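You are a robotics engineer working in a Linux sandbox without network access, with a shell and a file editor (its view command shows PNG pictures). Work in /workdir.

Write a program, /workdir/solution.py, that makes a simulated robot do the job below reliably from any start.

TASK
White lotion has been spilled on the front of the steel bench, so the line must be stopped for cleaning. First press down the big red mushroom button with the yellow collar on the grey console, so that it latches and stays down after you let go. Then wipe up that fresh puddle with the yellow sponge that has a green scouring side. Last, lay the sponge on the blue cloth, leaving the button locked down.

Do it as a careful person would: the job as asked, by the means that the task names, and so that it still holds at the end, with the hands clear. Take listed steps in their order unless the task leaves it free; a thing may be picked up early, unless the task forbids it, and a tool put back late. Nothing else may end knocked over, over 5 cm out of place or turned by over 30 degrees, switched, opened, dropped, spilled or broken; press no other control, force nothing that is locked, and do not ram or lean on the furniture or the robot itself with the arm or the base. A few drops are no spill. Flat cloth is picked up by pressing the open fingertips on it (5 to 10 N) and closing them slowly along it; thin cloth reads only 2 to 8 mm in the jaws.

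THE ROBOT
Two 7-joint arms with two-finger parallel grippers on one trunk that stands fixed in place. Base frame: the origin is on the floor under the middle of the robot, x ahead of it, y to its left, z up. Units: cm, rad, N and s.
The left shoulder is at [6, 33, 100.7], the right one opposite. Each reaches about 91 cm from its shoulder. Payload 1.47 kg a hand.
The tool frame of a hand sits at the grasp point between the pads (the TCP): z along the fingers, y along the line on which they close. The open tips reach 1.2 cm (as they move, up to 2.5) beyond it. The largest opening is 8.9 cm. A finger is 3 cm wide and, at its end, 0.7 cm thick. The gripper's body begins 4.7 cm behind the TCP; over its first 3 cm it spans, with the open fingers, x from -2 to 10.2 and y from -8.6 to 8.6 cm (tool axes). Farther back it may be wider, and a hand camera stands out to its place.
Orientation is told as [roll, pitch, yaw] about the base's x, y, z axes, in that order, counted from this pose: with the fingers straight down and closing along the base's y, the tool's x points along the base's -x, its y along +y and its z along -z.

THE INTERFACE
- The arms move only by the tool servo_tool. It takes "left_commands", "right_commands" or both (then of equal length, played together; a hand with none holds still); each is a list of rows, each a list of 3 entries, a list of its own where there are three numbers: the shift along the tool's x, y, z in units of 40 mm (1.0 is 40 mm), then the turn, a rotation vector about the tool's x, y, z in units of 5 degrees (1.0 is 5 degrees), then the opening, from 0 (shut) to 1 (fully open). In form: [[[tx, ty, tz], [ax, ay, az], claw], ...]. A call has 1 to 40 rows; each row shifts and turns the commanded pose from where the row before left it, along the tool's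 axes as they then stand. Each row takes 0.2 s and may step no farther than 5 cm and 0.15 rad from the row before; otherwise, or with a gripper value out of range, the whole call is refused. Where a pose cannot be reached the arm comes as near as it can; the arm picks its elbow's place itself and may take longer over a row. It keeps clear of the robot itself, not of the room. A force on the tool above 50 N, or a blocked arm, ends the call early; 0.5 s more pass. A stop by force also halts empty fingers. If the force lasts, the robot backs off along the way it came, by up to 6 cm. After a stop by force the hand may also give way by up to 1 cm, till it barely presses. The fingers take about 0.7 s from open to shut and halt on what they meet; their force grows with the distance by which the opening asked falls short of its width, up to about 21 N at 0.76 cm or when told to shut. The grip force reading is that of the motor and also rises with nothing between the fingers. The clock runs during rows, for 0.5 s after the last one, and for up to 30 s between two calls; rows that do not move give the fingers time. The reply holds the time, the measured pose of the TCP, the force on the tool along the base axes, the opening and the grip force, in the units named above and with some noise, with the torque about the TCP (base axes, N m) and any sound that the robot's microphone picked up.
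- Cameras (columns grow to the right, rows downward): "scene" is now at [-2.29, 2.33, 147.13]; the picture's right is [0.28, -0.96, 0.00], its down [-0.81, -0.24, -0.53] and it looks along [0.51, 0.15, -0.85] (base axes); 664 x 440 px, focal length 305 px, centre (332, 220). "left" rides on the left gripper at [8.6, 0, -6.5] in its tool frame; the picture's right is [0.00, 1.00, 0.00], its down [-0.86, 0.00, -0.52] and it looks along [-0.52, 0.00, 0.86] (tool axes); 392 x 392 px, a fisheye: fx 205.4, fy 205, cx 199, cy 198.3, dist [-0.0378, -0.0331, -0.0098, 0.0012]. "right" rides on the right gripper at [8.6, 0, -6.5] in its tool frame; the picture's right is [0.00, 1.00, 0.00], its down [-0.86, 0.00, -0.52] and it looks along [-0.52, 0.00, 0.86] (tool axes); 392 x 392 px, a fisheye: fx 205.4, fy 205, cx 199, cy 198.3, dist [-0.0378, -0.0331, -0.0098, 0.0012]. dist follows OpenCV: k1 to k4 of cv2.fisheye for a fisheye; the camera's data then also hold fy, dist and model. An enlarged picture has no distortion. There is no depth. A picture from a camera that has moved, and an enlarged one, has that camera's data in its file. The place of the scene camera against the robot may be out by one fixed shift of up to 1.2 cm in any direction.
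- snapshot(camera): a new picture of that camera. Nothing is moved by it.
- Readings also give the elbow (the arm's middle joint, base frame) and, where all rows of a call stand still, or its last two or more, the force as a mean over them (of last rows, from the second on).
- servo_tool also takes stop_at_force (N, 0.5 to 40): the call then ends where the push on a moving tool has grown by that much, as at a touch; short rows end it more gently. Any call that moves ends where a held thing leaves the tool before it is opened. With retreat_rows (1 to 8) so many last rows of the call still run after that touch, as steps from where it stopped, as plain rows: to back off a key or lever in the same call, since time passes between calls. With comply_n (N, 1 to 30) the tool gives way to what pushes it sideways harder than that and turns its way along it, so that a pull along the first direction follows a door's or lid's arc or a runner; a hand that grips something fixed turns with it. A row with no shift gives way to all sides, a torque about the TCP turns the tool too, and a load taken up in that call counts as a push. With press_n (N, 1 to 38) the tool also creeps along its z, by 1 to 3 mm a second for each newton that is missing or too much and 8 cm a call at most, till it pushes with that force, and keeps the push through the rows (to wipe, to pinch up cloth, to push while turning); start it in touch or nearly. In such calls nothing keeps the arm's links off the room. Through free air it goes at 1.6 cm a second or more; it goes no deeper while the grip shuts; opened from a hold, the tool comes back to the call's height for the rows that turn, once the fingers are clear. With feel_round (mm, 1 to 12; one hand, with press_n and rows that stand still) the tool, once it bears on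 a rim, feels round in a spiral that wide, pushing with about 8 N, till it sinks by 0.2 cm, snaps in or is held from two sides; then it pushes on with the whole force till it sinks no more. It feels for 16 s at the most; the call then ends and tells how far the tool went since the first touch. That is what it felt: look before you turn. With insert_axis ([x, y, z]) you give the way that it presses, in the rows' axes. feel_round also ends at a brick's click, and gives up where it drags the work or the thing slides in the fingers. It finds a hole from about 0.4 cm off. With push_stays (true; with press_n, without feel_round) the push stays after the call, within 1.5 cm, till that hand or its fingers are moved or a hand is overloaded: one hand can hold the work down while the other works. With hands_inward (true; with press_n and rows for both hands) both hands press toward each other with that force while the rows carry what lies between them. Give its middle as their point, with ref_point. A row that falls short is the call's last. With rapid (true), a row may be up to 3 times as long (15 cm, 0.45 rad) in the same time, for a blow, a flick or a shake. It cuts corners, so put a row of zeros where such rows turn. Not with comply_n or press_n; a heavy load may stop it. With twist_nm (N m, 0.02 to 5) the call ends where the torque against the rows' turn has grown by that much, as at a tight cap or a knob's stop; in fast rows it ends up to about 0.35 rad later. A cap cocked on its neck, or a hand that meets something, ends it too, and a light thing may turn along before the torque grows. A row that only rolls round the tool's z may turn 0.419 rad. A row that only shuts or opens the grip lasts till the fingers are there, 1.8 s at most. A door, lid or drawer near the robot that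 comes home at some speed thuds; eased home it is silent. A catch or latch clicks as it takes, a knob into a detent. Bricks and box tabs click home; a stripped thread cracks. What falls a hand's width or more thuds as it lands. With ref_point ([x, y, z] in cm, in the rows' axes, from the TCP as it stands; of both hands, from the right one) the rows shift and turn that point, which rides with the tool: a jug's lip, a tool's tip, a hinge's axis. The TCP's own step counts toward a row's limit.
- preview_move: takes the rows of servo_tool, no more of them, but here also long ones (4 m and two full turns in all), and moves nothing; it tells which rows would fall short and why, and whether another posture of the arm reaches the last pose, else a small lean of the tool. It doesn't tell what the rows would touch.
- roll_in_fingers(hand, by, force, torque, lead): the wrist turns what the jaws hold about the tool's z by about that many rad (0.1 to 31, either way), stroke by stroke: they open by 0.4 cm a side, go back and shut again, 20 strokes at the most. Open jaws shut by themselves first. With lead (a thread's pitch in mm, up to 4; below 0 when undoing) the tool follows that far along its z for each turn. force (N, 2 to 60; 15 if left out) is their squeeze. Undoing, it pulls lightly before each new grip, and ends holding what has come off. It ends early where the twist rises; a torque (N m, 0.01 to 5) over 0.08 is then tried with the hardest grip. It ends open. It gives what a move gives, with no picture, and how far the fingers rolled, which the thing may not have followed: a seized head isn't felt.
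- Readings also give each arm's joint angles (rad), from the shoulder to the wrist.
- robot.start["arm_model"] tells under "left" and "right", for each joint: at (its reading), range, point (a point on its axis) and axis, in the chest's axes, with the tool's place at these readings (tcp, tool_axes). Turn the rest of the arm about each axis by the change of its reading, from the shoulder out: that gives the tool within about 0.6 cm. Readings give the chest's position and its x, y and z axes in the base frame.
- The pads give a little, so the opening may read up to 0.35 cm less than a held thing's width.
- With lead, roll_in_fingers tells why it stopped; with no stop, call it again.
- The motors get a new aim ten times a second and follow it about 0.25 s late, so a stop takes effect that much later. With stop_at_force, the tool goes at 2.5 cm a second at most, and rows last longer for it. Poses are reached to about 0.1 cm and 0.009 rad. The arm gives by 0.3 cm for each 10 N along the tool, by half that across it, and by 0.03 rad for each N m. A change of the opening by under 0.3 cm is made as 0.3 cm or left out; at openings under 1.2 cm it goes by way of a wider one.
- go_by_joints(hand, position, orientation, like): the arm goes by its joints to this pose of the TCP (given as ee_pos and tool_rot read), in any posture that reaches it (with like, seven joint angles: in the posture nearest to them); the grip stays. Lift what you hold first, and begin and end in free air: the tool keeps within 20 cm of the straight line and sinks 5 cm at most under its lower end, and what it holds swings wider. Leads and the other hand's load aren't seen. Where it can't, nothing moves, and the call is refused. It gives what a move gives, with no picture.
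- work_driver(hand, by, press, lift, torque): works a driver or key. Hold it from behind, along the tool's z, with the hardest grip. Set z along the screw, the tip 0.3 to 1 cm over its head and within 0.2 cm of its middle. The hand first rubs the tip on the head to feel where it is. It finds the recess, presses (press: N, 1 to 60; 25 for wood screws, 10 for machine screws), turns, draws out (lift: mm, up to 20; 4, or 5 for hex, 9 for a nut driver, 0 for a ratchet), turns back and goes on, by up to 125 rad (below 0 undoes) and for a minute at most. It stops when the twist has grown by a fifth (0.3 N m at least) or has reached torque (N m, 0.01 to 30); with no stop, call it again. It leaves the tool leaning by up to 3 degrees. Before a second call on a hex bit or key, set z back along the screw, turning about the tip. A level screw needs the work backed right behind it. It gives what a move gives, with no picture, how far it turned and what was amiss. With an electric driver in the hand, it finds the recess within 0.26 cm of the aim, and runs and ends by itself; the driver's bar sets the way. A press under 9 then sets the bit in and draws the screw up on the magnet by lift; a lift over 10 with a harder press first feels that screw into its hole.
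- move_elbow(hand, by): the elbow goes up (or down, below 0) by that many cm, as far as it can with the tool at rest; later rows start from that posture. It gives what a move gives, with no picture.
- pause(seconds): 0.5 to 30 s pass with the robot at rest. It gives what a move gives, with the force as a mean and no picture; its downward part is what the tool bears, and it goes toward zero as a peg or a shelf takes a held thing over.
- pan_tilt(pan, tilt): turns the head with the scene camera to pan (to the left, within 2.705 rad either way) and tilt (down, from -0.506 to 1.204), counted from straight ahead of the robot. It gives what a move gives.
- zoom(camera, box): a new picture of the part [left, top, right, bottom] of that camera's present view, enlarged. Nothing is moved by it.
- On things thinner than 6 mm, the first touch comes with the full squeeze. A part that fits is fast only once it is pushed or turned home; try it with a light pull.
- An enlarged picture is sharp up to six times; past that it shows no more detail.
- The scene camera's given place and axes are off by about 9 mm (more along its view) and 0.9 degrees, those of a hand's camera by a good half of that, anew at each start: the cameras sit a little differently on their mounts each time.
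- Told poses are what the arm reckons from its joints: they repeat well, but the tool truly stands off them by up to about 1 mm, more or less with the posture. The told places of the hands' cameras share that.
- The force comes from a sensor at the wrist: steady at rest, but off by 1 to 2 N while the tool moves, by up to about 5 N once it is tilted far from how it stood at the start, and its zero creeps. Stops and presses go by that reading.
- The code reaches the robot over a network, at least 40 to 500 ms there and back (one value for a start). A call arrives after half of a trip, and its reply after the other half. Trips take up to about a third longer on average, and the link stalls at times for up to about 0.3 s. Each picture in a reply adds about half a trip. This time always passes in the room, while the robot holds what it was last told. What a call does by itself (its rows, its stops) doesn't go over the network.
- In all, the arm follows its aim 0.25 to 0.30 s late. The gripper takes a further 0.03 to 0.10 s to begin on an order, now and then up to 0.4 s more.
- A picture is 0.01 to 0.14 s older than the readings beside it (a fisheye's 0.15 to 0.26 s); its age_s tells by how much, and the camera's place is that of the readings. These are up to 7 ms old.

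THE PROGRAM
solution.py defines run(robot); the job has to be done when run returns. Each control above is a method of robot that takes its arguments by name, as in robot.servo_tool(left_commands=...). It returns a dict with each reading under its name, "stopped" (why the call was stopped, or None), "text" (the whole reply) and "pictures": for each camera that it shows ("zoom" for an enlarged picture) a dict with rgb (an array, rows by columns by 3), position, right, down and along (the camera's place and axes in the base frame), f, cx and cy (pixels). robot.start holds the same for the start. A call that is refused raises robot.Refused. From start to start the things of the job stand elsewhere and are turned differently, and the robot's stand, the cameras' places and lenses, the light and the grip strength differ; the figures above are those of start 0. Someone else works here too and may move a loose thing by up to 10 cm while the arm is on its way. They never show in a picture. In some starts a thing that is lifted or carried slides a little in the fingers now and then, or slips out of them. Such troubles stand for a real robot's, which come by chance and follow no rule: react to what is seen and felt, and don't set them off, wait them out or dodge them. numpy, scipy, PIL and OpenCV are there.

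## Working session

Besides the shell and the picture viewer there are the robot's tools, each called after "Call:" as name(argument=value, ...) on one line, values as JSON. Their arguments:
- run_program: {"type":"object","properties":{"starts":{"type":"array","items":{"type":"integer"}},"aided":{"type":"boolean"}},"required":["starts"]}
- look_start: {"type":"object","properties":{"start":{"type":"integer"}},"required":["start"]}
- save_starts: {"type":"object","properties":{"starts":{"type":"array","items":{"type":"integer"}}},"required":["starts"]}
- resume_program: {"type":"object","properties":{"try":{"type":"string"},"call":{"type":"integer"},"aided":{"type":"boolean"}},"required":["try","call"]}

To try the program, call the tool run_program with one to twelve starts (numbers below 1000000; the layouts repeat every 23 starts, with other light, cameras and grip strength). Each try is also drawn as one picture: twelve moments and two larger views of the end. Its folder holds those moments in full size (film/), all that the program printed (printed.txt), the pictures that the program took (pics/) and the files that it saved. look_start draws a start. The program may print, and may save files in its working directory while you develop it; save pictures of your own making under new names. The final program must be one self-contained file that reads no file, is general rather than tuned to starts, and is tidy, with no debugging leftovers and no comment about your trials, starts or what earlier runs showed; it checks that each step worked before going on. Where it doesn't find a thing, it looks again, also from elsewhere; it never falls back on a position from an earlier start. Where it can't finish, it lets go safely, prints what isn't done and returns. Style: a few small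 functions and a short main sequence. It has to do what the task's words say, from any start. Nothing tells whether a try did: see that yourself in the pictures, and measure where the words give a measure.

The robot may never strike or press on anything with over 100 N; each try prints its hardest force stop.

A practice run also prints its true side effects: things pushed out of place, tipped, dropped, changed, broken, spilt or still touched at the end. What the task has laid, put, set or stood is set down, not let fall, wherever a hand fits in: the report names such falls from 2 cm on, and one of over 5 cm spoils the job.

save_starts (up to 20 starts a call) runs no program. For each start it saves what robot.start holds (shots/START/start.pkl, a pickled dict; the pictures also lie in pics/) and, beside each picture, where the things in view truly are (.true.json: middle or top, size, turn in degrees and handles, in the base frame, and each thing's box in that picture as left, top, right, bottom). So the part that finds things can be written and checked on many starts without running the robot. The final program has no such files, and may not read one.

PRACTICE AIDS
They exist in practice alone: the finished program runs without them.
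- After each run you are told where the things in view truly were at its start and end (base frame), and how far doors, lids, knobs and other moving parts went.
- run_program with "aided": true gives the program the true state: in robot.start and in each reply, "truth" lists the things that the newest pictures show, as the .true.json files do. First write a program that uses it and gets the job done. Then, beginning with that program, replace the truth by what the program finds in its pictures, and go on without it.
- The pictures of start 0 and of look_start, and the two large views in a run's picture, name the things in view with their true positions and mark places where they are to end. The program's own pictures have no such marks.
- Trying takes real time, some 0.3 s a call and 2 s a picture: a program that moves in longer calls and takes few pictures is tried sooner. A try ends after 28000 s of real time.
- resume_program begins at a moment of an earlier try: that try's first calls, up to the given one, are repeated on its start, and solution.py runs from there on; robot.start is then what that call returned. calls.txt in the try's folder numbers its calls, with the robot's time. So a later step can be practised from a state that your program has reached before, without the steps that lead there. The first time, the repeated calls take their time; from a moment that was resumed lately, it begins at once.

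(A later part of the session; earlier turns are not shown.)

View /workdir/dev/a.png

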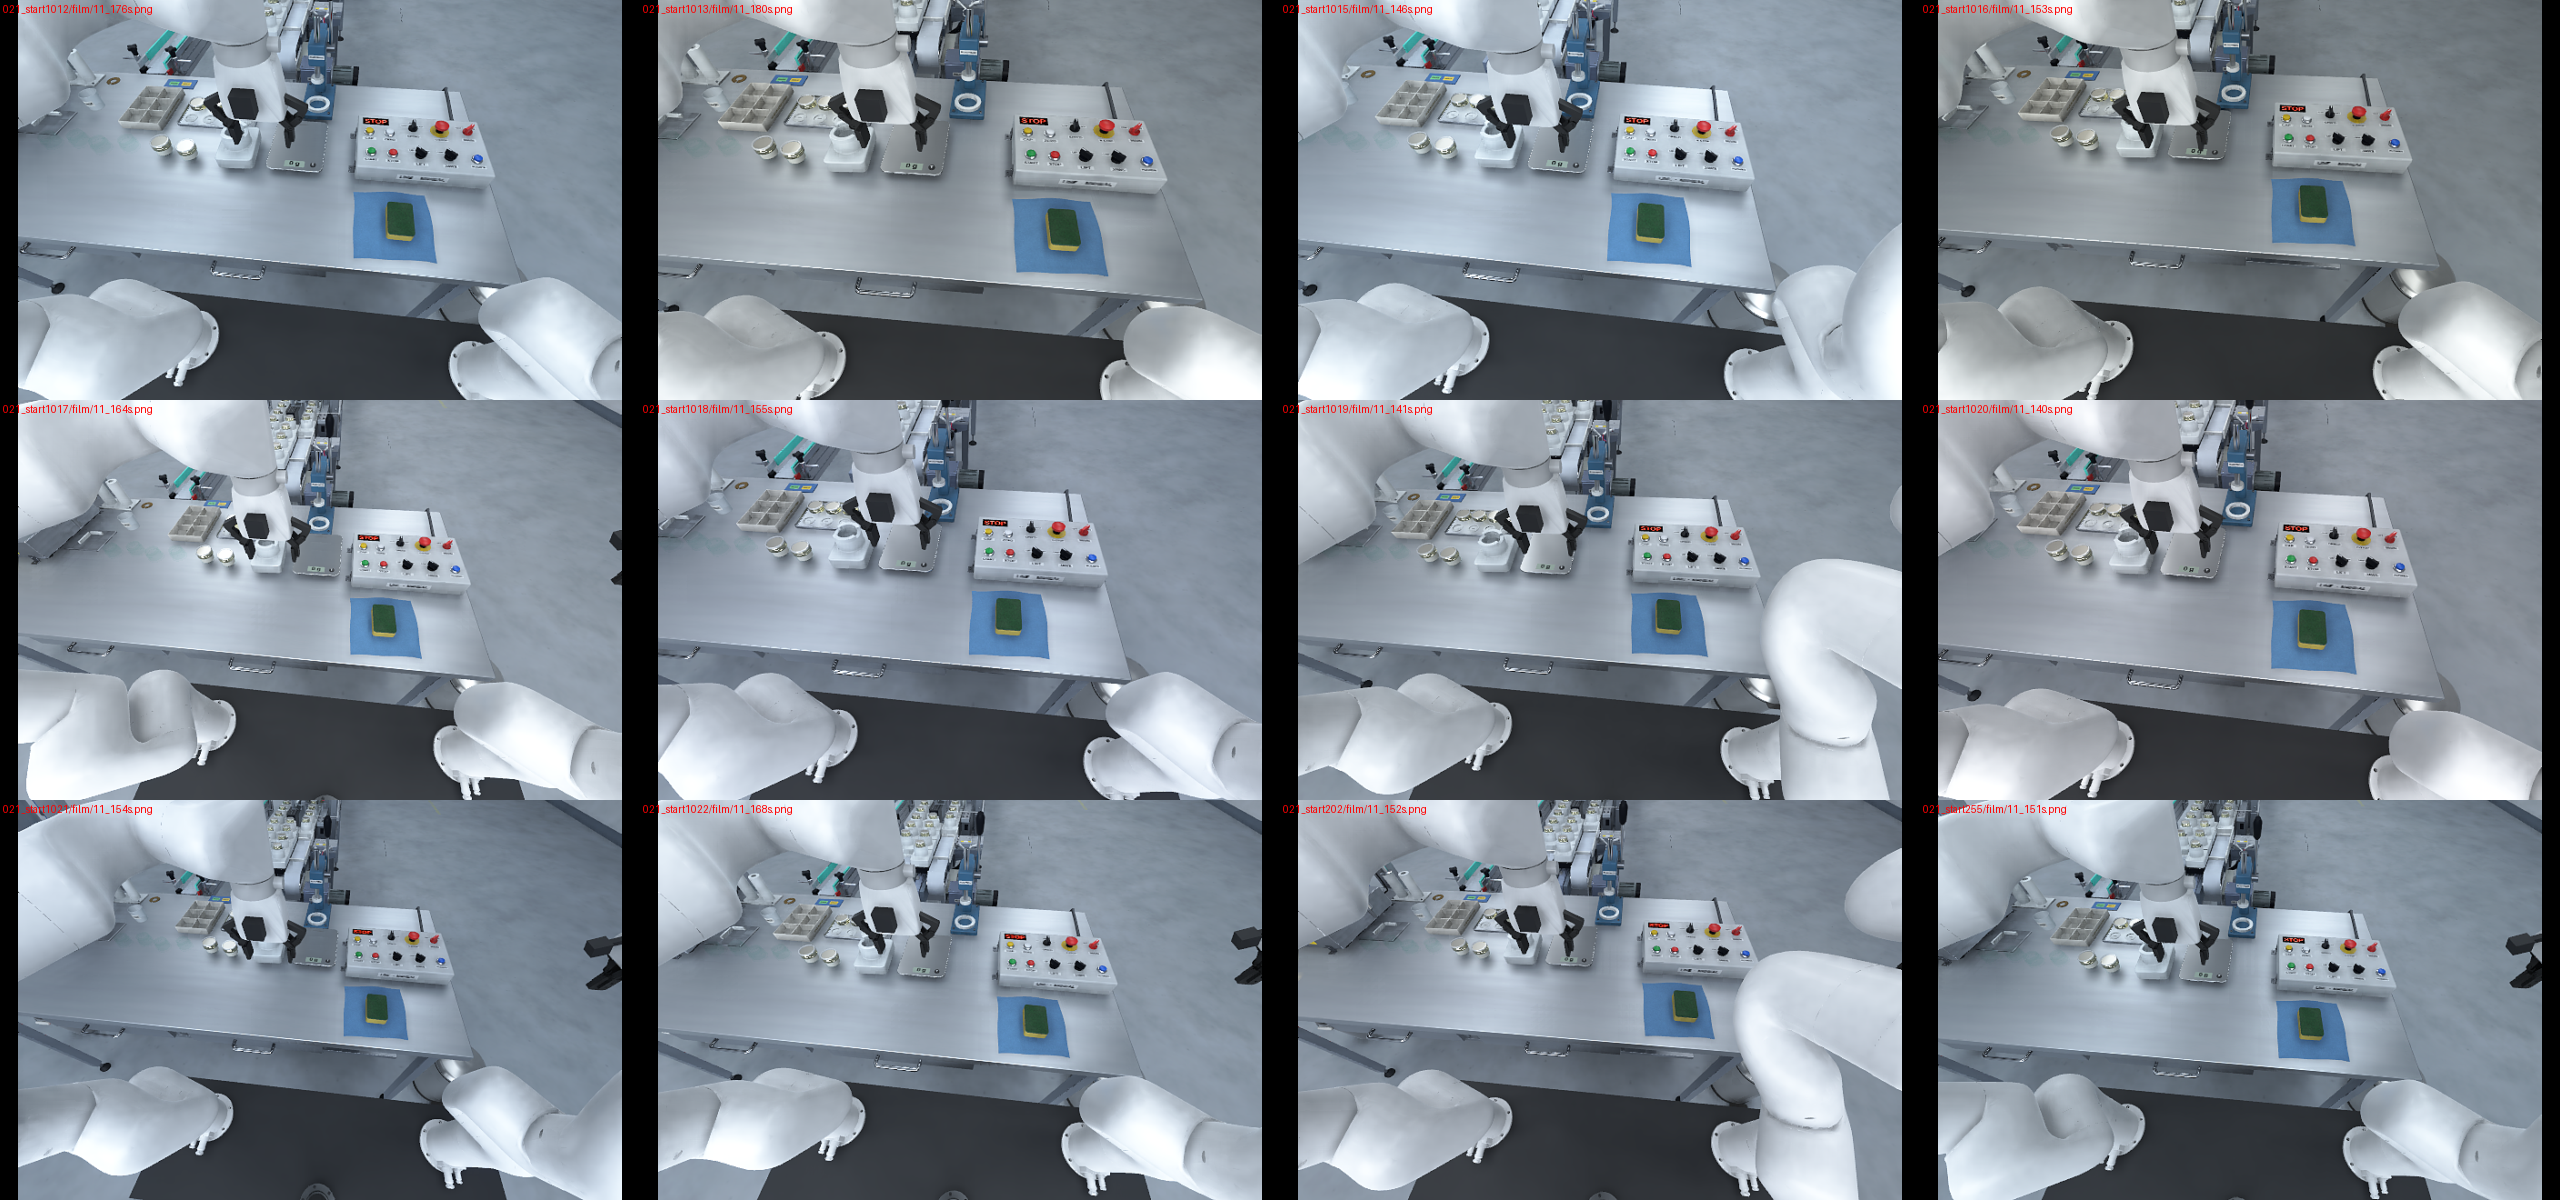

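```bash
python3 -c "
ks=[137,401,977,1503,2222,3141,5003,7919,12007,20011,30103,41017]
print([23*k+r for k,r in zip(ks,[11,12,13,14,15,16,17,19,20,21,22,7])])"
```

```text
[3162, 9235, 22484, 34583, 51121, 72259, 115086, 182156, 276181, 460274, 692391, 943398]
```

Call:
run_program(starts=[3162,9235,22484,34583,51121,72259,115086,182156,276181,460274,692391,943398])

```text
start 3162: the program ran to its end; ended at 146 s after 66 calls; force stops 0; side effects: none; picture: runs/022_start3162/film.png
truly, at the start (base frame, cm): emergency stop button middle [66.5, -22.5, 93.6], slid to 0.0 (shut 0.0, open 0.8); sponge middle [41.1, 34.7, 86.4]; wiping cloth middle [36.3, -8.2, 84.9], its own corners [[25.6, 1.5, 85.1], [26.4, -18.2, 84.9], [46.3, -17.5, 84.9], [45.5, 2.2, 85.0]], 100% lying open; check scale tare button middle [52.9, 18.4, 86.7], slid to -0.0 (shut 0.0, open 0.2); check scale middle [61.5, 23.9, 85.7], turned -90.0 degrees; jar puck middle [58.0, 41.9, 89.2], turned -87.0 degrees; pusher button middle [55.5, -31.0, 91.6], slid to -0.0 (shut 0.0, open 0.3); outfeed start button middle [55.5, -2.0, 91.6], slid to -0.0 (shut 0.0, open 0.3); packing drawer middle [40.2, 32.0, 73.8], slid to 0.0 (shut 0.0, open 34.0); jar cap middle [54.5, 56.9, 88.6], turned -50.0 degrees; capper button middle [64.0, -1.5, 91.6], slid to -0.0 (shut 0.0, open 0.3); outfeed stop button middle [55.5, -8.0, 91.6], slid to -0.0 (shut 0.0, open 0.3); gripper jaw switch middle [55.5, -23.5, 92.0], turned to 0.0 degrees (shut 0.0, open 90.0); filled cream jar middle [54.5, 56.9, 86.8], turned -50.0 degrees; main switch middle [66.5, -30.5, 92.0], turned to 90.0 degrees (shut 0.0, open 90.0); press ram middle [81.0, 16.0, 103.3], slid to -0.0 (shut 0.0, open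 5.6)
truly, at the end (base frame, cm): emergency stop button middle [66.5, -22.5, 92.8], slid to 0.8 (shut 0.0, open 0.8); sponge middle [36.6, -8.8, 86.5]; wiping cloth middle [36.3, -8.2, 84.9], its own corners [[25.7, 1.4, 85.1], [26.5, -18.3, 84.9], [46.3, -17.6, 84.9], [45.5, 2.1, 85.0]], 100% lying open; check scale tare button middle [52.9, 18.4, 86.7], slid to -0.0 (shut 0.0, open 0.2); outfeed start button middle [55.5, -2.0, 91.6], slid to -0.0 (shut 0.0, open 0.3); outfeed stop button middle [55.5, -8.0, 91.6], slid to -0.0 (shut 0.0, open 0.3); check scale middle [61.5, 23.9, 85.7], turned -90.0 degrees; pusher button middle [55.5, -31.0, 91.6], slid to -0.0 (shut 0.0, open 0.3); capper button middle [64.0, -1.5, 91.6], slid to -0.0 (shut 0.0, open 0.3); packing drawer middle [40.2, 32.0, 73.8], slid to 0.0 (shut 0.0, open 34.0); jar puck middle [58.0, 41.9, 89.2], turned -87.0 degrees; counter reset button middle [64.0, -7.5, 91.6], slid to -0.0 (shut 0.0, open 0.3); gripper lift switch middle [55.5, -15.5, 92.0], turned to 0.0 degrees (shut 0.0, open 90.0); gripper jaw switch middle [55.5, -23.5, 92.0], turned to 0.0 degrees (shut 0.0, open 90.0); main switch middle [66.5, -30.5, 92.0], turned to 90.0 degrees (shut 0.0, open 90.0); press lever middle [80.5, 12.2, 115.0], turned to -0.0 degrees (shut 0.0, open 90.0)
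truly, parts that move: emergency stop button slides from 0 (shut) to 8 (open) mm: 0 at the start, 0 to 8 on the way, 8 at the end; check scale tare button slides from 0 (shut) to 2 (open) mm: -0 at the start, -0 to -0 on the way, -0 at the end; pusher button slides from 0 (shut) to 3 (open) mm: -0 at the start, -0 to -0 on the way, -0 at the end; outfeed start button slides from 0 (shut) to 3 (open) mm: -0 at the start, -0 to -0 on the way, -0 at the end; packing drawer slides from 0 (shut) to 340 (open) mm: 0 at the start, 0 to 0 on the way, 0 at the end; capper button slides from 0 (shut) to 3 (open) mm: -0 at the start, -0 to -0 on the way, -0 at the end; outfeed stop button slides from 0 (shut) to 3 (open) mm: -0 at the start, -0 to -0 on the way, -0 at the end; gripper jaw switch turns from 0 (shut) to 90 (open) degrees: 0 at the start, 0 to 0 on the way, 0 at the end
Done: latch the button.
Done: wipe up the puddle.
Done: lay the sponge on the cloth.

start 9235: the program ran to its end; ended at 161 s after 66 calls; force stops 0; side effects: none; picture: runs/022_start9235/film.png
truly, at the start (base frame, cm): emergency stop button middle [71.5, -27.5, 93.6], slid to 0.0 (shut 0.0, open 0.8); sponge middle [33.1, 35.6, 86.4]; wiping cloth middle [41.3, -13.2, 84.9], its own corners [[30.6, -3.5, 85.1], [31.4, -23.2, 84.9], [51.3, -22.5, 84.9], [50.5, -2.8, 85.0]], 100% lying open; outfeed start button middle [60.5, -7.0, 91.6], slid to -0.0 (shut 0.0, open 0.3); check scale middle [66.5, 13.6, 85.7], turned -90.0 degrees; jar puck middle [63.0, 31.6, 89.2], turned -87.0 degrees; packing drawer middle [45.2, 27.0, 73.8], slid to 0.0 (shut 0.0, open 34.0); outfeed stop button middle [60.5, -13.0, 91.6], slid to -0.0 (shut 0.0, open 0.3); pusher button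 middle [60.5, -36.0, 91.6], slid to -0.0 (shut 0.0, open 0.3); capper button middle [69.0, -6.5, 91.6], slid to -0.0 (shut 0.0, open 0.3); jar cap middle [59.5, 46.6, 88.6], turned -50.0 degrees
truly, at the end (base frame, cm): emergency stop button middle [71.5, -27.5, 92.8], slid to 0.8 (shut 0.0, open 0.8); sponge middle [41.4, -13.0, 86.5]; wiping cloth middle [41.3, -13.2, 84.9], its own corners [[30.7, -3.6, 85.1], [31.4, -23.2, 84.9], [51.3, -22.6, 84.9], [50.5, -2.8, 85.0]], 100% lying open; check scale tare button middle [57.9, 8.1, 86.7], slid to -0.0 (shut 0.0, open 0.2); pusher button middle [60.5, -36.0, 91.6], slid to -0.0 (shut 0.0, open 0.3); outfeed start button middle [60.5, -7.0, 91.6], slid to -0.0 (shut 0.0, open 0.3); jar puck middle [63.0, 31.6, 89.2], turned -87.0 degrees; check scale middle [66.5, 13.6, 85.7], turned -90.0 degrees; packing drawer middle [45.2, 27.0, 73.8], slid to 0.0 (shut 0.0, open 34.0); gripper jaw switch middle [60.5, -28.5, 92.0], turned to 0.0 degrees (shut 0.0, open 90.0); outfeed stop button middle [60.5, -13.0, 91.6], slid to -0.0 (shut 0.0, open 0.3); capper button middle [69.0, -6.5, 91.6], slid to -0.0 (shut 0.0, open 0.3)
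truly, parts that move: emergency stop button slides from 0 (shut) to 8 (open) mm: 0 at the start, 0 to 8 on the way, 8 at the end; outfeed start button slides from 0 (shut) to 3 (open) mm: -0 at the start, -0 to -0 on the way, -0 at the end; packing drawer slides from 0 (shut) to 340 (open) mm: 0 at the start, 0 to 0 on the way, 0 at the end; outfeed stop button slides from 0 (shut) to 3 (open) mm: -0 at the start, -0 to -0 on the way, -0 at the end; pusher button slides from 0 (shut) to 3 (open) mm: -0 at the start, -0 to -0 on the way, -0 at the end; capper button slides from 0 (shut) to 3 (open) mm: -0 at the start, -0 to -0 on the way, -0 at the end; gripper jaw switch turns from 0 (shut) to 90 (open) degrees: 0 at the start, 0 to 0 on the way, 0 at the end; main switch turns from 0 (shut) to 90 (open) degrees: 90 at the start, 90 to 90 on the way, 90 at the end
Done: latch the button.
Done: wipe up the puddle.
Done: lay the sponge on the cloth.

start 22484: the program ran to its end; ended at 155 s after 58 calls; force stops 0; side effects: none; picture: runs/022_start22484/film.png
truly, at the start (base frame, cm): emergency stop button middle [71.5, -27.5, 93.6], slid to 0.0 (shut 0.0, open 0.8); sponge middle [34.7, 38.7, 86.4]; wiping cloth middle [41.3, -13.2, 84.9], its own corners [[30.6, -3.5, 85.1], [31.4, -23.2, 84.9], [51.3, -22.5, 84.9], [50.5, -2.8, 85.0]], 100% lying open; pusher button middle [60.5, -36.0, 91.6], slid to -0.0 (shut 0.0, open 0.3); jar puck middle [63.0, 36.5, 89.2], turned -87.0 degrees; check scale middle [66.5, 18.5, 85.7], turned -90.0 degrees; packing drawer middle [45.2, 27.0, 73.8], slid to 0.0 (shut 0.0, open 34.0); outfeed start button middle [60.5, -7.0, 91.6], slid to -0.0 (shut 0.0, open 0.3); main switch middle [71.5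, -35.5, 92.0], turned to 90.0 degrees (shut 0.0, open 90.0); gripper jaw switch middle [60.5, -28.5, 92.0], turned to 0.0 degrees (shut 0.0, open 90.0); jar cap middle [59.5, 51.5, 88.6], turned -50.0 degrees
truly, at the end (base frame, cm): emergency stop button middle [71.5, -27.5, 92.8], slid to 0.8 (shut 0.0, open 0.8); sponge middle [41.8, -14.3, 86.5]; wiping cloth middle [41.3, -13.2, 84.9], its own corners [[30.6, -3.6, 85.0], [31.4, -23.3, 84.9], [51.3, -22.6, 84.9], [50.5, -2.9, 85.0]], 100% lying open; check scale tare button middle [57.9, 13.0, 86.7], slid to -0.0 (shut 0.0, open 0.2); pusher button middle [60.5, -36.0, 91.6], slid to -0.0 (shut 0.0, open 0.3); outfeed start button middle [60.5, -7.0, 91.6], slid to -0.0 (shut 0.0, open 0.3); check scale middle [66.5, 18.5, 85.7], turned -90.0 degrees; packing drawer middle [45.2, 27.0, 73.8], slid to 0.0 (shut 0.0, open 34.0); jar puck middle [63.0, 36.5, 89.2], turned -87.0 degrees; gripper jaw switch middle [60.5, -28.5, 92.0], turned to 0.0 degrees (shut 0.0, open 90.0); outfeed stop button middle [60.5, -13.0, 91.6], slid to -0.0 (shut 0.0, open 0.3); capper button middle [69.0, -6.5, 91.6], slid to -0.0 (shut 0.0, open 0.3)
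truly, parts that move: emergency stop button slides from 0 (shut) to 8 (open) mm: 0 at the start, 0 to 8 on the way, 8 at the end; pusher button slides from 0 (shut) to 3 (open) mm: -0 at the start, -0 to -0 on the way, -0 at the end; packing drawer slides from 0 (shut) to 340 (open) mm: 0 at the start, 0 to 0 on the way, 0 at the end; outfeed start button slides from 0 (shut) to 3 (open) mm: -0 at the start, -0 to -0 on the way, -0 at the end; main switch turns from 0 (shut) to 90 (open) degrees: 90 at the start, 90 to 90 on the way, 90 at the end; gripper jaw switch turns from 0 (shut) to 90 (open) degrees: 0 at the start, 0 to 0 on the way, 0 at the end; gripper lift switch turns from 0 (shut) to 90 (open) degrees: 0 at the start, 0 to 0 on the way, 0 at the end; outfeed speed dial turns from 0 (shut) to 120 (open) degrees: 60 at the start, 60 to 60 on the way, 60 at the end
Done: latch the button.
Done: wipe up the puddle.
Done: lay the sponge on the cloth.

start 34583: the program ran to its end; ended at 150 s after 66 calls; force stops 0; side effects: none; picture: runs/022_start34583/film.png
truly, at the start (base frame, cm): emergency stop button middle [66.5, -27.5, 93.6], slid to 0.0 (shut 0.0, open 0.8); sponge middle [43.0, 33.9, 86.4]; wiping cloth middle [36.3, -13.2, 84.9], its own corners [[25.6, -3.5, 85.1], [26.4, -23.2, 84.9], [46.3, -22.5, 84.9], [45.5, -2.8, 85.0]], 100% lying open; check scale tare button middle [52.9, 15.5, 86.7], slid to -0.0 (shut 0.0, open 0.2); outfeed start button middle [55.5, -7.0, 91.6], slid to -0.0 (shut 0.0, open 0.3); pusher button middle [55.5, -36.0, 91.6], slid to -0.0 (shut 0.0, open 0.3); check scale middle [61.5, 21.0, 85.7], turned -90.0 degrees; outfeed stop button middle [55.5, -13.0, 91.6], slid to -0.0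 (shut 0.0, open 0.3); capper button middle [64.0, -6.5, 91.6], slid to -0.0 (shut 0.0, open 0.3); gripper jaw switch middle [55.5, -28.5, 92.0], turned to 0.0 degrees (shut 0.0, open 90.0); press lever middle [80.5, 7.2, 115.0], turned to -0.0 degrees (shut 0.0, open 90.0); jar puck middle [58.0, 39.0, 89.2], turned -87.0 degrees
truly, at the end (base frame, cm): emergency stop button middle [66.5, -27.5, 92.8], slid to 0.8 (shut 0.0, open 0.8); sponge middle [36.5, -13.1, 86.5]; wiping cloth middle [36.3, -13.2, 84.9], its own corners [[25.6, -3.5, 85.1], [26.4, -23.2, 84.9], [46.3, -22.5, 84.9], [45.5, -2.8, 85.0]], 100% lying open; check scale tare button middle [52.9, 15.5, 86.7], slid to -0.0 (shut 0.0, open 0.2); pusher button middle [55.5, -36.0, 91.6], slid to -0.0 (shut 0.0, open 0.3); outfeed start button middle [55.5, -7.0, 91.6], slid to -0.0 (shut 0.0, open 0.3); check scale middle [61.5, 21.0, 85.7], turned -90.0 degrees; gripper jaw switch middle [55.5, -28.5, 92.0], turned to 0.0 degrees (shut 0.0, open 90.0); packing drawer middle [40.2, 27.0, 73.8], slid to 0.0 (shut 0.0, open 34.0); jar puck middle [58.0, 39.0, 89.2], turned -87.0 degrees; outfeed stop button middle [55.5, -13.0, 91.6], slid to -0.0 (shut 0.0, open 0.3); capper button middle [64.0, -6.5, 91.6], slid to -0.0 (shut 0.0, open 0.3); main switch middle [66.5, -35.5, 92.0], turned to 90.0 degrees (shut 0.0, open 90.0); counter reset button middle [64.0, -12.5, 91.6], slid to -0.0 (shut 0.0, open 0.3); gripper lift switch middle [55.5, -20.5, 92.0], turned to 0.0 degrees (shut 0.0, open 90.0)
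truly, parts that move: emergency stop button slides from 0 (shut) to 8 (open) mm: 0 at the start, 0 to 8 on the way, 8 at the end; check scale tare button slides from 0 (shut) to 2 (open) mm: -0 at the start, -0 to -0 on the way, -0 at the end; outfeed start button slides from 0 (shut) to 3 (open) mm: -0 at the start, -0 to -0 on the way, -0 at the end; pusher button slides from 0 (shut) to 3 (open) mm: -0 at the start, -0 to -0 on the way, -0 at the end; outfeed stop button slides from 0 (shut) to 3 (open) mm: -0 at the start, -0 to -0 on the way, -0 at the end; capper button slides from 0 (shut) to 3 (open) mm: -0 at the start, -0 to -0 on the way, -0 at the end; gripper jaw switch turns from 0 (shut) to 90 (open) degrees: 0 at the start, 0 to 0 on the way, 0 at the end; press lever turns from 0 (shut) to 90 (open) degrees: -0 at the start, -0 to -0 on the way, -0 at the end
Done: latch the button.
Done: wipe up the puddle.
Done: lay the sponge on the cloth.

start 51121: the program ran to its end; ended at 152 s after 66 calls; force stops 0; side effects: none; picture: runs/022_start51121/film.png
truly, at the start (base frame, cm): emergency stop button middle [66.5, -27.5, 93.6], slid to 0.0 (shut 0.0, open 0.8); sponge middle [42.1, 38.7, 86.4]; wiping cloth middle [36.3, -13.2, 84.9], its own corners [[25.6, -3.5, 85.1], [26.4, -23.2, 84.9], [46.3, -22.5, 84.9], [45.5, -2.8, 85.0]], 100% lying open; check scale tare button middle [52.9, 10.5, 86.7], slid to -0.0 (shut 0.0, open 0.2); pusher button middle [55.5, -36.0, 91.6], slid to -0.0 (shut 0.0, open 0.3); check scale middle [61.5, 16.0, 85.7], turned -90.0 degrees; outfeed start button middle [55.5, -7.0, 91.6], slid to -0.0 (shut 0.0, open 0.3); jar puck middle [58.0, 34.0, 89.2], turned -87.0 degrees;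 main switch middle [66.5, -35.5, 92.0], turned to 90.0 degrees (shut 0.0, open 90.0); packing drawer middle [40.2, 27.0, 73.8], slid to 0.0 (shut 0.0, open 34.0); outfeed stop button middle [55.5, -13.0, 91.6], slid to -0.0 (shut 0.0, open 0.3); gripper jaw switch middle [55.5, -28.5, 92.0], turned to 0.0 degrees (shut 0.0, open 90.0); capper button middle [64.0, -6.5, 91.6], slid to -0.0 (shut 0.0, open 0.3); jar cap middle [54.5, 49.0, 88.6], turned -50.0 degrees
truly, at the end (base frame, cm): emergency stop button middle [66.5, -27.5, 92.8], slid to 0.8 (shut 0.0, open 0.8); sponge middle [36.4, -13.8, 86.5]; wiping cloth middle [36.3, -13.2, 84.9], its own corners [[25.6, -3.6, 85.1], [26.4, -23.3, 84.9], [46.3, -22.6, 84.9], [45.5, -2.8, 85.0]], 100% lying open; check scale tare button middle [52.9, 10.5, 86.7], slid to -0.0 (shut 0.0, open 0.2); pusher button middle [55.5, -36.0, 91.6], slid to -0.0 (shut 0.0, open 0.3); outfeed start button middle [55.5, -7.0, 91.6], slid to -0.0 (shut 0.0, open 0.3); check scale middle [61.5, 16.0, 85.7], turned -90.0 degrees; jar puck middle [58.0, 34.0, 89.2], turned -87.0 degrees; gripper jaw switch middle [55.5, -28.5, 92.0], turned to 0.0 degrees (shut 0.0, open 90.0); packing drawer middle [40.2, 27.0, 73.8], slid to 0.0 (shut 0.0, open 34.0); outfeed stop button middle [55.5, -13.0, 91.6], slid to -0.0 (shut 0.0, open 0.3); capper button middle [64.0, -6.5, 91.6], slid to -0.0 (shut 0.0, open 0.3); main switch middle [66.5, -35.5, 92.0], turned to 90.0 degrees (shut 0.0, open 90.0); jar cap middle [54.5, 49.0, 88.6], turned -50.0 degrees; counter reset button middle [64.0, -12.5, 91.6], slid to -0.0 (shut 0.0, open 0.3)
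truly, parts that move: emergency stop button slides from 0 (shut) to 8 (open) mm: 0 at the start, 0 to 8 on the way, 8 at the end; check scale tare button slides from 0 (shut) to 2 (open) mm: -0 at the start, -0 to -0 on the way, -0 at the end; pusher button slides from 0 (shut) to 3 (open) mm: -0 at the start, -0 to -0 on the way, -0 at the end; outfeed start button slides from 0 (shut) to 3 (open) mm: -0 at the start, -0 to -0 on the way, -0 at the end; main switch turns from 0 (shut) to 90 (open) degrees: 90 at the start, 90 to 90 on the way, 90 at the end; packing drawer slides from 0 (shut) to 340 (open) mm: 0 at the start, 0 to 0 on the way, 0 at the end; outfeed stop button slides from 0 (shut) to 3 (open) mm: -0 at the start, -0 to -0 on the way, -0 at the end; gripper jaw switch turns from 0 (shut) to 90 (open) degrees: 0 at the start, 0 to 0 on the way, 0 at the end
Done: latch the button.
Done: wipe up the puddle.
Done: lay the sponge on the cloth.

start 72259: the program ran to its end; ended at 166 s after 66 calls; force stops 0; side effects: none; picture: runs/022_start72259/film.png
truly, at the start (base frame, cm): emergency stop button middle [66.5, -22.5, 93.6], slid to 0.0 (shut 0.0, open 0.8); sponge middle [37.5, 31.7, 86.4]; wiping cloth middle [36.3, -8.2, 84.9], its own corners [[25.6, 1.5, 85.1], [26.4, -18.2, 84.9], [46.3, -17.5, 84.9], [45.5, 2.2, 85.0]], 100% lying open; outfeed start button middle [55.5, -2.0, 91.6], slid to -0.0 (shut 0.0, open 0.3); jar puck middle [58.0, 36.3, 89.2], turned -87.0 degrees; check scale middle [61.5, 18.3, 85.7], turned -90.0 degrees; pusher button middle [55.5, -31.0, 91.6], slid to -0.0 (shut 0.0, open 0.3); outfeed stop button middle [55.5, -8.0, 91.6], slid to -0.0 (shut 0.0, open 0.3); packing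 drawer middle [40.2, 32.0, 73.8], slid to 0.0 (shut 0.0, open 34.0); capper button middle [64.0, -1.5, 91.6], slid to -0.0 (shut 0.0, open 0.3); main switch middle [66.5, -30.5, 92.0], turned to 90.0 degrees (shut 0.0, open 90.0)
truly, at the end (base frame, cm): emergency stop button middle [66.5, -22.5, 92.8], slid to 0.8 (shut 0.0, open 0.8); sponge middle [36.2, -8.1, 86.5]; wiping cloth middle [36.2, -8.2, 84.9], its own corners [[25.6, 1.5, 85.1], [26.4, -18.2, 84.9], [46.2, -17.5, 84.9], [45.4, 2.2, 85.0]], 100% lying open; check scale tare button middle [52.9, 12.8, 86.7], slid to -0.0 (shut 0.0, open 0.2); outfeed start button middle [55.5, -2.0, 91.6], slid to -0.0 (shut 0.0, open 0.3); check scale middle [61.5, 18.3, 85.7], turned -90.0 degrees; outfeed stop button middle [55.5, -8.0, 91.6], slid to -0.0 (shut 0.0, open 0.3); pusher button middle [55.5, -31.0, 91.6], slid to -0.0 (shut 0.0, open 0.3); jar puck middle [58.0, 36.3, 89.2], turned -87.0 degrees; capper button middle [64.0, -1.5, 91.6], slid to -0.0 (shut 0.0, open 0.3); packing drawer middle [40.2, 32.0, 73.8], slid to 0.0 (shut 0.0, open 34.0); counter reset button middle [64.0, -7.5, 91.6], slid to -0.0 (shut 0.0, open 0.3); gripper lift switch middle [55.5, -15.5, 92.0], turned to 0.0 degrees (shut 0.0, open 90.0); gripper jaw switch middle [55.5, -23.5, 92.0], turned to 0.0 degrees (shut 0.0, open 90.0); main switch middle [66.5, -30.5, 92.0], turned to 90.0 degrees (shut 0.0, open 90.0); press lever middle [80.5, 12.2, 115.0], turned to -0.0 degrees (shut 0.0, open 90.0)
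truly, parts that move: emergency stop button slides from 0 (shut) to 8 (open) mm: 0 at the start, 0 to 8 on the way, 8 at the end; outfeed start button slides from 0 (shut) to 3 (open) mm: -0 at the start, -0 to -0 on the way, -0 at the end; pusher button slides from 0 (shut) to 3 (open) mm: -0 at the start, -0 to -0 on the way, -0 at the end; outfeed stop button slides from 0 (shut) to 3 (open) mm: -0 at the start, -0 to -0 on the way, -0 at the end; packing drawer slides from 0 (shut) to 340 (open) mm: 0 at the start, 0 to 0 on the way, 0 at the end; capper button slides from 0 (shut) to 3 (open) mm: -0 at the start, -0 to -0 on the way, -0 at the end; main switch turns from 0 (shut) to 90 (open) degrees: 90 at the start, 90 to 90 on the way, 90 at the end; gripper jaw switch turns from 0 (shut) to 90 (open) degrees: 0 at the start, 0 to 0 on the way, 0 at the end
Done: latch the button.
Done: wipe up the puddle.
Done: lay the sponge on the cloth.

start 115086: the program ran to its end; ended at 167 s after 68 calls; force stops 0; side effects: none; picture: runs/022_start115086/film.png
truly, at the start (base frame, cm): emergency stop button middle [66.5, -27.5, 93.6], slid to 0.0 (shut 0.0, open 0.8); sponge middle [30.5, 26.2, 86.4]; wiping cloth middle [36.3, -13.2, 84.9], its own corners [[25.6, -3.5, 85.1], [26.4, -23.2, 84.9], [46.3, -22.5, 84.9], [45.5, -2.8, 85.0]], 100% lying open; check scale tare button middle [52.9, 8.8, 86.7], slid to -0.0 (shut 0.0, open 0.2); outfeed start button middle [55.5, -7.0, 91.6], slid to -0.0 (shut 0.0, open 0.3); check scale middle [61.5, 14.3, 85.7], turned -90.0 degrees; outfeed stop button middle [55.5, -13.0, 91.6], slid to -0.0 (shut 0.0, open 0.3); jar puck middle [58.0, 32.3, 89.2], turned -87.0 degrees; pusher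 button middle [55.5, -36.0, 91.6], slid to -0.0 (shut 0.0, open 0.3); capper button middle [64.0, -6.5, 91.6], slid to -0.0 (shut 0.0, open 0.3); press lever middle [80.5, 7.2, 115.0], turned to -0.0 degrees (shut 0.0, open 90.0); counter reset button middle [64.0, -12.5, 91.6], slid to -0.0 (shut 0.0, open 0.3); packing drawer middle [40.2, 27.0, 73.8], slid to 0.0 (shut 0.0, open 34.0); gripper lift switch middle [55.5, -20.5, 92.0], turned to 0.0 degrees (shut 0.0, open 90.0)
truly, at the end (base frame, cm): emergency stop button middle [66.5, -27.5, 92.8], slid to 0.8 (shut 0.0, open 0.8); sponge middle [36.5, -12.2, 86.5]; wiping cloth middle [36.3, -13.2, 84.9], its own corners [[25.6, -3.5, 85.1], [26.4, -23.2, 84.9], [46.3, -22.5, 84.9], [45.5, -2.8, 85.0]], 100% lying open; check scale tare button middle [52.9, 8.8, 86.7], slid to -0.0 (shut 0.0, open 0.2); pusher button middle [55.5, -36.0, 91.6], slid to -0.0 (shut 0.0, open 0.3); outfeed start button middle [55.5, -7.0, 91.6], slid to -0.0 (shut 0.0, open 0.3); check scale middle [61.5, 14.3, 85.7], turned -90.0 degrees; jar puck middle [58.0, 32.3, 89.2], turned -87.0 degrees; gripper jaw switch middle [55.5, -28.5, 92.0], turned to 0.0 degrees (shut 0.0, open 90.0); packing drawer middle [40.2, 27.0, 73.8], slid to 0.0 (shut 0.0, open 34.0); outfeed stop button middle [55.5, -13.0, 91.6], slid to -0.0 (shut 0.0, open 0.3); capper button middle [64.0, -6.5, 91.6], slid to -0.0 (shut 0.0, open 0.3); main switch middle [66.5, -35.5, 92.0], turned to 90.0 degrees (shut 0.0, open 90.0); jar cap middle [54.5, 47.3, 88.6], turned -50.0 degrees; filled cream jar middle [54.5, 47.3, 86.8], turned -50.0 degrees; counter reset button middle [64.0, -12.5, 91.6], slid to -0.0 (shut 0.0, open 0.3)
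truly, parts that move: emergency stop button slides from 0 (shut) to 8 (open) mm: 0 at the start, 0 to 8 on the way, 8 at the end; check scale tare button slides from 0 (shut) to 2 (open) mm: -0 at the start, -0 to -0 on the way, -0 at the end; outfeed start button slides from 0 (shut) to 3 (open) mm: -0 at the start, -0 to -0 on the way, -0 at the end; outfeed stop button slides from 0 (shut) to 3 (open) mm: -0 at the start, -0 to -0 on the way, -0 at the end; pusher button slides from 0 (shut) to 3 (open) mm: -0 at the start, -0 to -0 on the way, -0 at the end; capper button slides from 0 (shut) to 3 (open) mm: -0 at the start, -0 to -0 on the way, -0 at the end; press lever turns from 0 (shut) to 90 (open) degrees: -0 at the start, -0 to -0 on the way, -0 at the end; counter reset button slides from 0 (shut) to 3 (open) mm: -0 at the start, -0 to -0 on the way, -0 at the end
Done: latch the button.
Done: wipe up the puddle.
Done: lay the sponge on the cloth.

start 182156: the program ran to its end; ended at 155 s after 66 calls; force stops 0; side effects: none; picture: runs/022_start182156/film.png
truly, at the start (base frame, cm): emergency stop button middle [71.5, -22.5, 93.6], slid to 0.0 (shut 0.0, open 0.8); sponge middle [34.3, 37.7, 86.4]; wiping cloth middle [41.3, -8.2, 84.9], its own corners [[30.6, 1.5, 85.1], [31.4, -18.2, 84.9], [51.3, -17.5, 84.9], [50.5, 2.2, 85.0]], 100% lying open; check scale tare button middle [57.9, 16.1, 86.7], slid to -0.0 (shut 0.0, open 0.2); pusher button middle [60.5, -31.0, 91.6], slid to -0.0 (shut 0.0, open 0.3); outfeed start button middle [60.5, -2.0, 91.6], slid to -0.0 (shut 0.0, open 0.3); check scale middle [66.5, 21.6, 85.7], turned -90.0 degrees; outfeed stop button middle [60.5, -8.0, 91.6], slid to -0.0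 (shut 0.0, open 0.3); gripper jaw switch middle [60.5, -23.5, 92.0], turned to 0.0 degrees (shut 0.0, open 90.0)
truly, at the end (base frame, cm): emergency stop button middle [71.5, -22.5, 92.8], slid to 0.8 (shut 0.0, open 0.8); sponge middle [42.2, -9.1, 86.5]; wiping cloth middle [41.3, -8.2, 84.9], its own corners [[30.6, 1.5, 85.0], [31.5, -18.2, 84.9], [51.3, -17.5, 84.9], [50.5, 2.2, 85.0]], 100% lying open; check scale tare button middle [57.9, 16.1, 86.7], slid to -0.0 (shut 0.0, open 0.2); outfeed start button middle [60.5, -2.0, 91.6], slid to -0.0 (shut 0.0, open 0.3); outfeed stop button middle [60.5, -8.0, 91.6], slid to -0.0 (shut 0.0, open 0.3); check scale middle [66.5, 21.6, 85.7], turned -90.0 degrees; pusher button middle [60.5, -31.0, 91.6], slid to -0.0 (shut 0.0, open 0.3); packing drawer middle [45.2, 32.0, 73.8], slid to 0.0 (shut 0.0, open 34.0); capper button middle [69.0, -1.5, 91.6], slid to -0.0 (shut 0.0, open 0.3); jar puck middle [63.0, 39.6, 89.2], turned -87.0 degrees; gripper lift switch middle [60.5, -15.5, 92.0], turned to 0.0 degrees (shut 0.0, open 90.0)
truly, parts that move: emergency stop button slides from 0 (shut) to 8 (open) mm: 0 at the start, 0 to 8 on the way, 8 at the end; check scale tare button slides from 0 (shut) to 2 (open) mm: -0 at the start, -0 to -0 on the way, -0 at the end; pusher button slides from 0 (shut) to 3 (open) mm: -0 at the start, -0 to -0 on the way, -0 at the end; outfeed start button slides from 0 (shut) to 3 (open) mm: -0 at the start, -0 to -0 on the way, -0 at the end; outfeed stop button slides from 0 (shut) to 3 (open) mm: -0 at the start, -0 to -0 on the way, -0 at the end; gripper jaw switch turns from 0 (shut) to 90 (open) degrees: 0 at the start, 0 to 0 on the way, 0 at the end; gripper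 lift switch turns from 0 (shut) to 90 (open) degrees: 0 at the start, 0 to 0 on the way, 0 at the end; main switch turns from 0 (shut) to 90 (open) degrees: 90 at the start, 90 to 90 on the way, 90 at the end
Done: latch the button.
Done: wipe up the puddle.
Done: lay the sponge on the cloth.

start 276181: the program ran to its end; ended at 158 s after 67 calls; force stops 0; side effects: none; picture: runs/022_start276181/film.png
truly, at the start (base frame, cm): emergency stop button middle [66.5, -22.5, 93.6], slid to 0.0 (shut 0.0, open 0.8); sponge middle [37.5, 35.6, 86.4]; wiping cloth middle [36.3, -8.2, 84.9], its own corners [[25.6, 1.5, 85.1], [26.4, -18.2, 84.9], [46.3, -17.5, 84.9], [45.5, 2.2, 85.0]], 100% lying open; check scale tare button middle [52.9, 20.4, 86.7], slid to -0.0 (shut 0.0, open 0.2); outfeed start button middle [55.5, -2.0, 91.6], slid to -0.0 (shut 0.0, open 0.3); pusher button middle [55.5, -31.0, 91.6], slid to -0.0 (shut 0.0, open 0.3); outfeed stop button middle [55.5, -8.0, 91.6], slid to -0.0 (shut 0.0, open 0.3); check scale middle [61.5, 25.9, 85.7], turned -90.0 degrees; capper button middle [64.0, -1.5, 91.6], slid to -0.0 (shut 0.0, open 0.3); gripper jaw switch middle [55.5, -23.5, 92.0], turned to 0.0 degrees (shut 0.0, open 90.0); main switch middle [66.5, -30.5, 92.0], turned to 90.0 degrees (shut 0.0, open 90.0); counter reset button middle [64.0, -7.5, 91.6], slid to -0.0 (shut 0.0, open 0.3); gripper lift switch middle [55.5, -15.5, 92.0], turned to 0.0 degrees (shut 0.0, open 90.0)
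truly, at the end (base frame, cm): emergency stop button middle [66.5, -22.5, 92.8], slid to 0.8 (shut 0.0, open 0.8); sponge middle [37.0, -8.7, 86.5]; wiping cloth middle [36.3, -8.2, 84.9], its own corners [[25.6, 1.4, 85.1], [26.4, -18.3, 84.9], [46.3, -17.6, 84.9], [45.5, 2.2, 85.0]], 100% lying open; check scale tare button middle [52.9, 20.4, 86.7], slid to -0.0 (shut 0.0, open 0.2); outfeed start button middle [55.5, -2.0, 91.6], slid to -0.0 (shut 0.0, open 0.3); outfeed stop button middle [55.5, -8.0, 91.6], slid to -0.0 (shut 0.0, open 0.3); pusher button middle [55.5, -31.0, 91.6], slid to -0.0 (shut 0.0, open 0.3); check scale middle [61.5, 25.9, 85.7], turned -90.0 degrees; capper button middle [64.0, -1.5, 91.6], slid to -0.0 (shut 0.0, open 0.3); packing drawer middle [40.2, 32.0, 73.8], slid to 0.0 (shut 0.0, open 34.0); counter reset button middle [64.0, -7.5, 91.6], slid to -0.0 (shut 0.0, open 0.3); gripper lift switch middle [55.5, -15.5, 92.0], turned to 0.0 degrees (shut 0.0, open 90.0); gripper jaw switch middle [55.5, -23.5, 92.0], turned to 0.0 degrees (shut 0.0, open 90.0); jar puck middle [58.0, 43.9, 89.2], turned -87.0 degrees; main switch middle [66.5, -30.5, 92.0], turned to 90.0 degrees (shut 0.0, open 90.0); press lever middle [80.5, 12.2, 115.0], turned to -0.0 degrees (shut 0.0, open 90.0)
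truly, parts that move: emergency stop button slides from 0 (shut) to 8 (open) mm: 0 at the start, 0 to 8 on the way, 8 at the end; check scale tare button slides from 0 (shut) to 2 (open) mm: -0 at the start, -0 to -0 on the way, -0 at the end; outfeed start button slides from 0 (shut) to 3 (open) mm: -0 at the start, -0 to -0 on the way, -0 at the end; pusher button slides from 0 (shut) to 3 (open) mm: -0 at the start, -0 to -0 on the way, -0 at the end; outfeed stop button slides from 0 (shut) to 3 (open) mm: -0 at the start, -0 to -0 on the way, -0 at the end; capper button slides from 0 (shut) to 3 (open) mm: -0 at the start, -0 to -0 on the way, -0 at the end; gripper jaw switch turns from 0 (shut) to 90 (open) degrees: 0 at the start, 0 to 0 on the way, 0 at the end; main switch turns from 0 (shut) to 90 (open) degrees: 90 at the start, 90 to 90 on the way, 90 at the end
Done: latch the button.
Done: wipe up the puddle.
Done: lay the sponge on the cloth.

start 460274: the program ran to its end; ended at 165 s after 66 calls; force stops 0; side effects: none; picture: runs/022_start460274/film.png
truly, at the start (base frame, cm): emergency stop button middle [71.5, -32.5, 93.6], slid to 0.0 (shut 0.0, open 0.8); sponge middle [33.6, 24.9, 86.4]; wiping cloth middle [41.3, -18.2, 84.9], its own corners [[30.6, -8.5, 85.1], [31.4, -28.2, 84.9], [51.3, -27.5, 84.9], [50.5, -7.8, 85.0]], 100% lying open; outfeed start button middle [60.5, -12.0, 91.6], slid to -0.0 (shut 0.0, open 0.3); pusher button middle [60.5, -41.0, 91.6], slid to -0.0 (shut 0.0, open 0.3); check scale middle [66.5, 13.5, 85.7], turned -90.0 degrees
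truly, at the end (base frame, cm): emergency stop button middle [71.5, -32.5, 92.8], slid to 0.8 (shut 0.0, open 0.8); sponge middle [41.6, -18.4, 86.5]; wiping cloth middle [41.3, -18.3, 84.9], its own corners [[30.6, -8.6, 85.1], [31.5, -28.3, 84.9], [51.3, -27.6, 84.9], [50.5, -7.9, 85.0]], 100% lying open; check scale tare button middle [57.9, 8.0, 86.7], slid to -0.0 (shut 0.0, open 0.2); pusher button middle [60.5, -41.0, 91.6], slid to -0.0 (shut 0.0, open 0.3); gripper jaw switch middle [60.5, -33.5, 92.0], turned to 0.0 degrees (shut 0.0, open 90.0); jar puck middle [63.0, 31.5, 89.2], turned -87.0 degrees; packing drawer middle [45.2, 22.0, 73.8], slid to 0.0 (shut 0.0, open 34.0); check scale middle [66.5, 13.5, 85.7], turned -90.0 degrees; outfeed start button middle [60.5, -12.0, 91.6], slid to -0.0 (shut 0.0, open 0.3); main switch middle [71.5, -40.5, 92.0], turned to 90.0 degrees (shut 0.0, open 90.0); gripper lift switch middle [60.5, -25.5, 92.0], turned to 0.0 degrees (shut 0.0, open 90.0); jar cap middle [59.5, 46.5, 88.6], turned -50.0 degrees
truly, parts that move: emergency stop button slides from 0 (shut) to 8 (open) mm: 0 at the start, 0 to 8 on the way, 8 at the end; outfeed start button slides from 0 (shut) to 3 (open) mm: -0 at the start, -0 to -0 on the way, -0 at the end; pusher button slides from 0 (shut) to 3 (open) mm: -0 at the start, -0 to -0 on the way, -0 at the end; gripper jaw switch turns from 0 (shut) to 90 (open) degrees: 0 at the start, 0 to 0 on the way, 0 at the end; main switch turns from 0 (shut) to 90 (open) degrees: 90 at the start, 90 to 90 on the way, 90 at the end; gripper lift switch turns from 0 (shut) to 90 (open) degrees: 0 at the start, 0 to 0 on the way, 0 at the end; outfeed speed dial turns from 0 (shut) to 120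 (open) degrees: 60 at the start, 60 to 60 on the way, 60 at the end; outfeed stop button slides from 0 (shut) to 3 (open) mm: -0 at the start, -0 to -0 on the way, -0 at the end
Done: latch the button.
Done: wipe up the puddle.
Done: lay the sponge on the cloth.

start 692391: the program ran to its end; ended at 156 s after 66 calls; force stops 0; side effects: none; picture: runs/022_start692391/film.png
truly, at the start (base frame, cm): emergency stop button middle [66.5, -27.5, 93.6], slid to 0.0 (shut 0.0, open 0.8); sponge middle [27.7, 40.1, 86.4]; wiping cloth middle [36.3, -13.2, 84.9], its own corners [[25.6, -3.5, 85.1], [26.4, -23.2, 84.9], [46.3, -22.5, 84.9], [45.5, -2.8, 85.0]], 100% lying open; check scale tare button middle [48.8, 4.0, 86.7], slid to -0.0 (shut 0.0, open 0.2); pusher button middle [55.5, -36.0, 91.6], slid to -0.0 (shut 0.0, open 0.3); jar puck middle [53.9, 27.5, 89.2], turned -87.0 degrees; check scale middle [57.4, 9.5, 85.7], turned -90.0 degrees; outfeed start button middle [55.5, -7.0, 91.6], slid to -0.0 (shut 0.0, open 0.3); main switch middle [66.5, -35.5, 92.0], turned to 90.0 degrees (shut 0.0, open 90.0); jar cap middle [50.4, 42.5, 88.6], turned -50.0 degrees; gripper jaw switch middle [55.5, -28.5, 92.0], turned to 0.0 degrees (shut 0.0, open 90.0); filled cream jar middle [50.4, 42.5, 86.8], turned -50.0 degrees; outfeed stop button middle [55.5, -13.0, 91.6], slid to -0.0 (shut 0.0, open 0.3); packing drawer middle [40.2, 27.0, 73.8], slid to 0.0 (shut 0.0, open 34.0); capper button middle [64.0, -6.5, 91.6], slid to -0.0 (shut 0.0, open 0.3)
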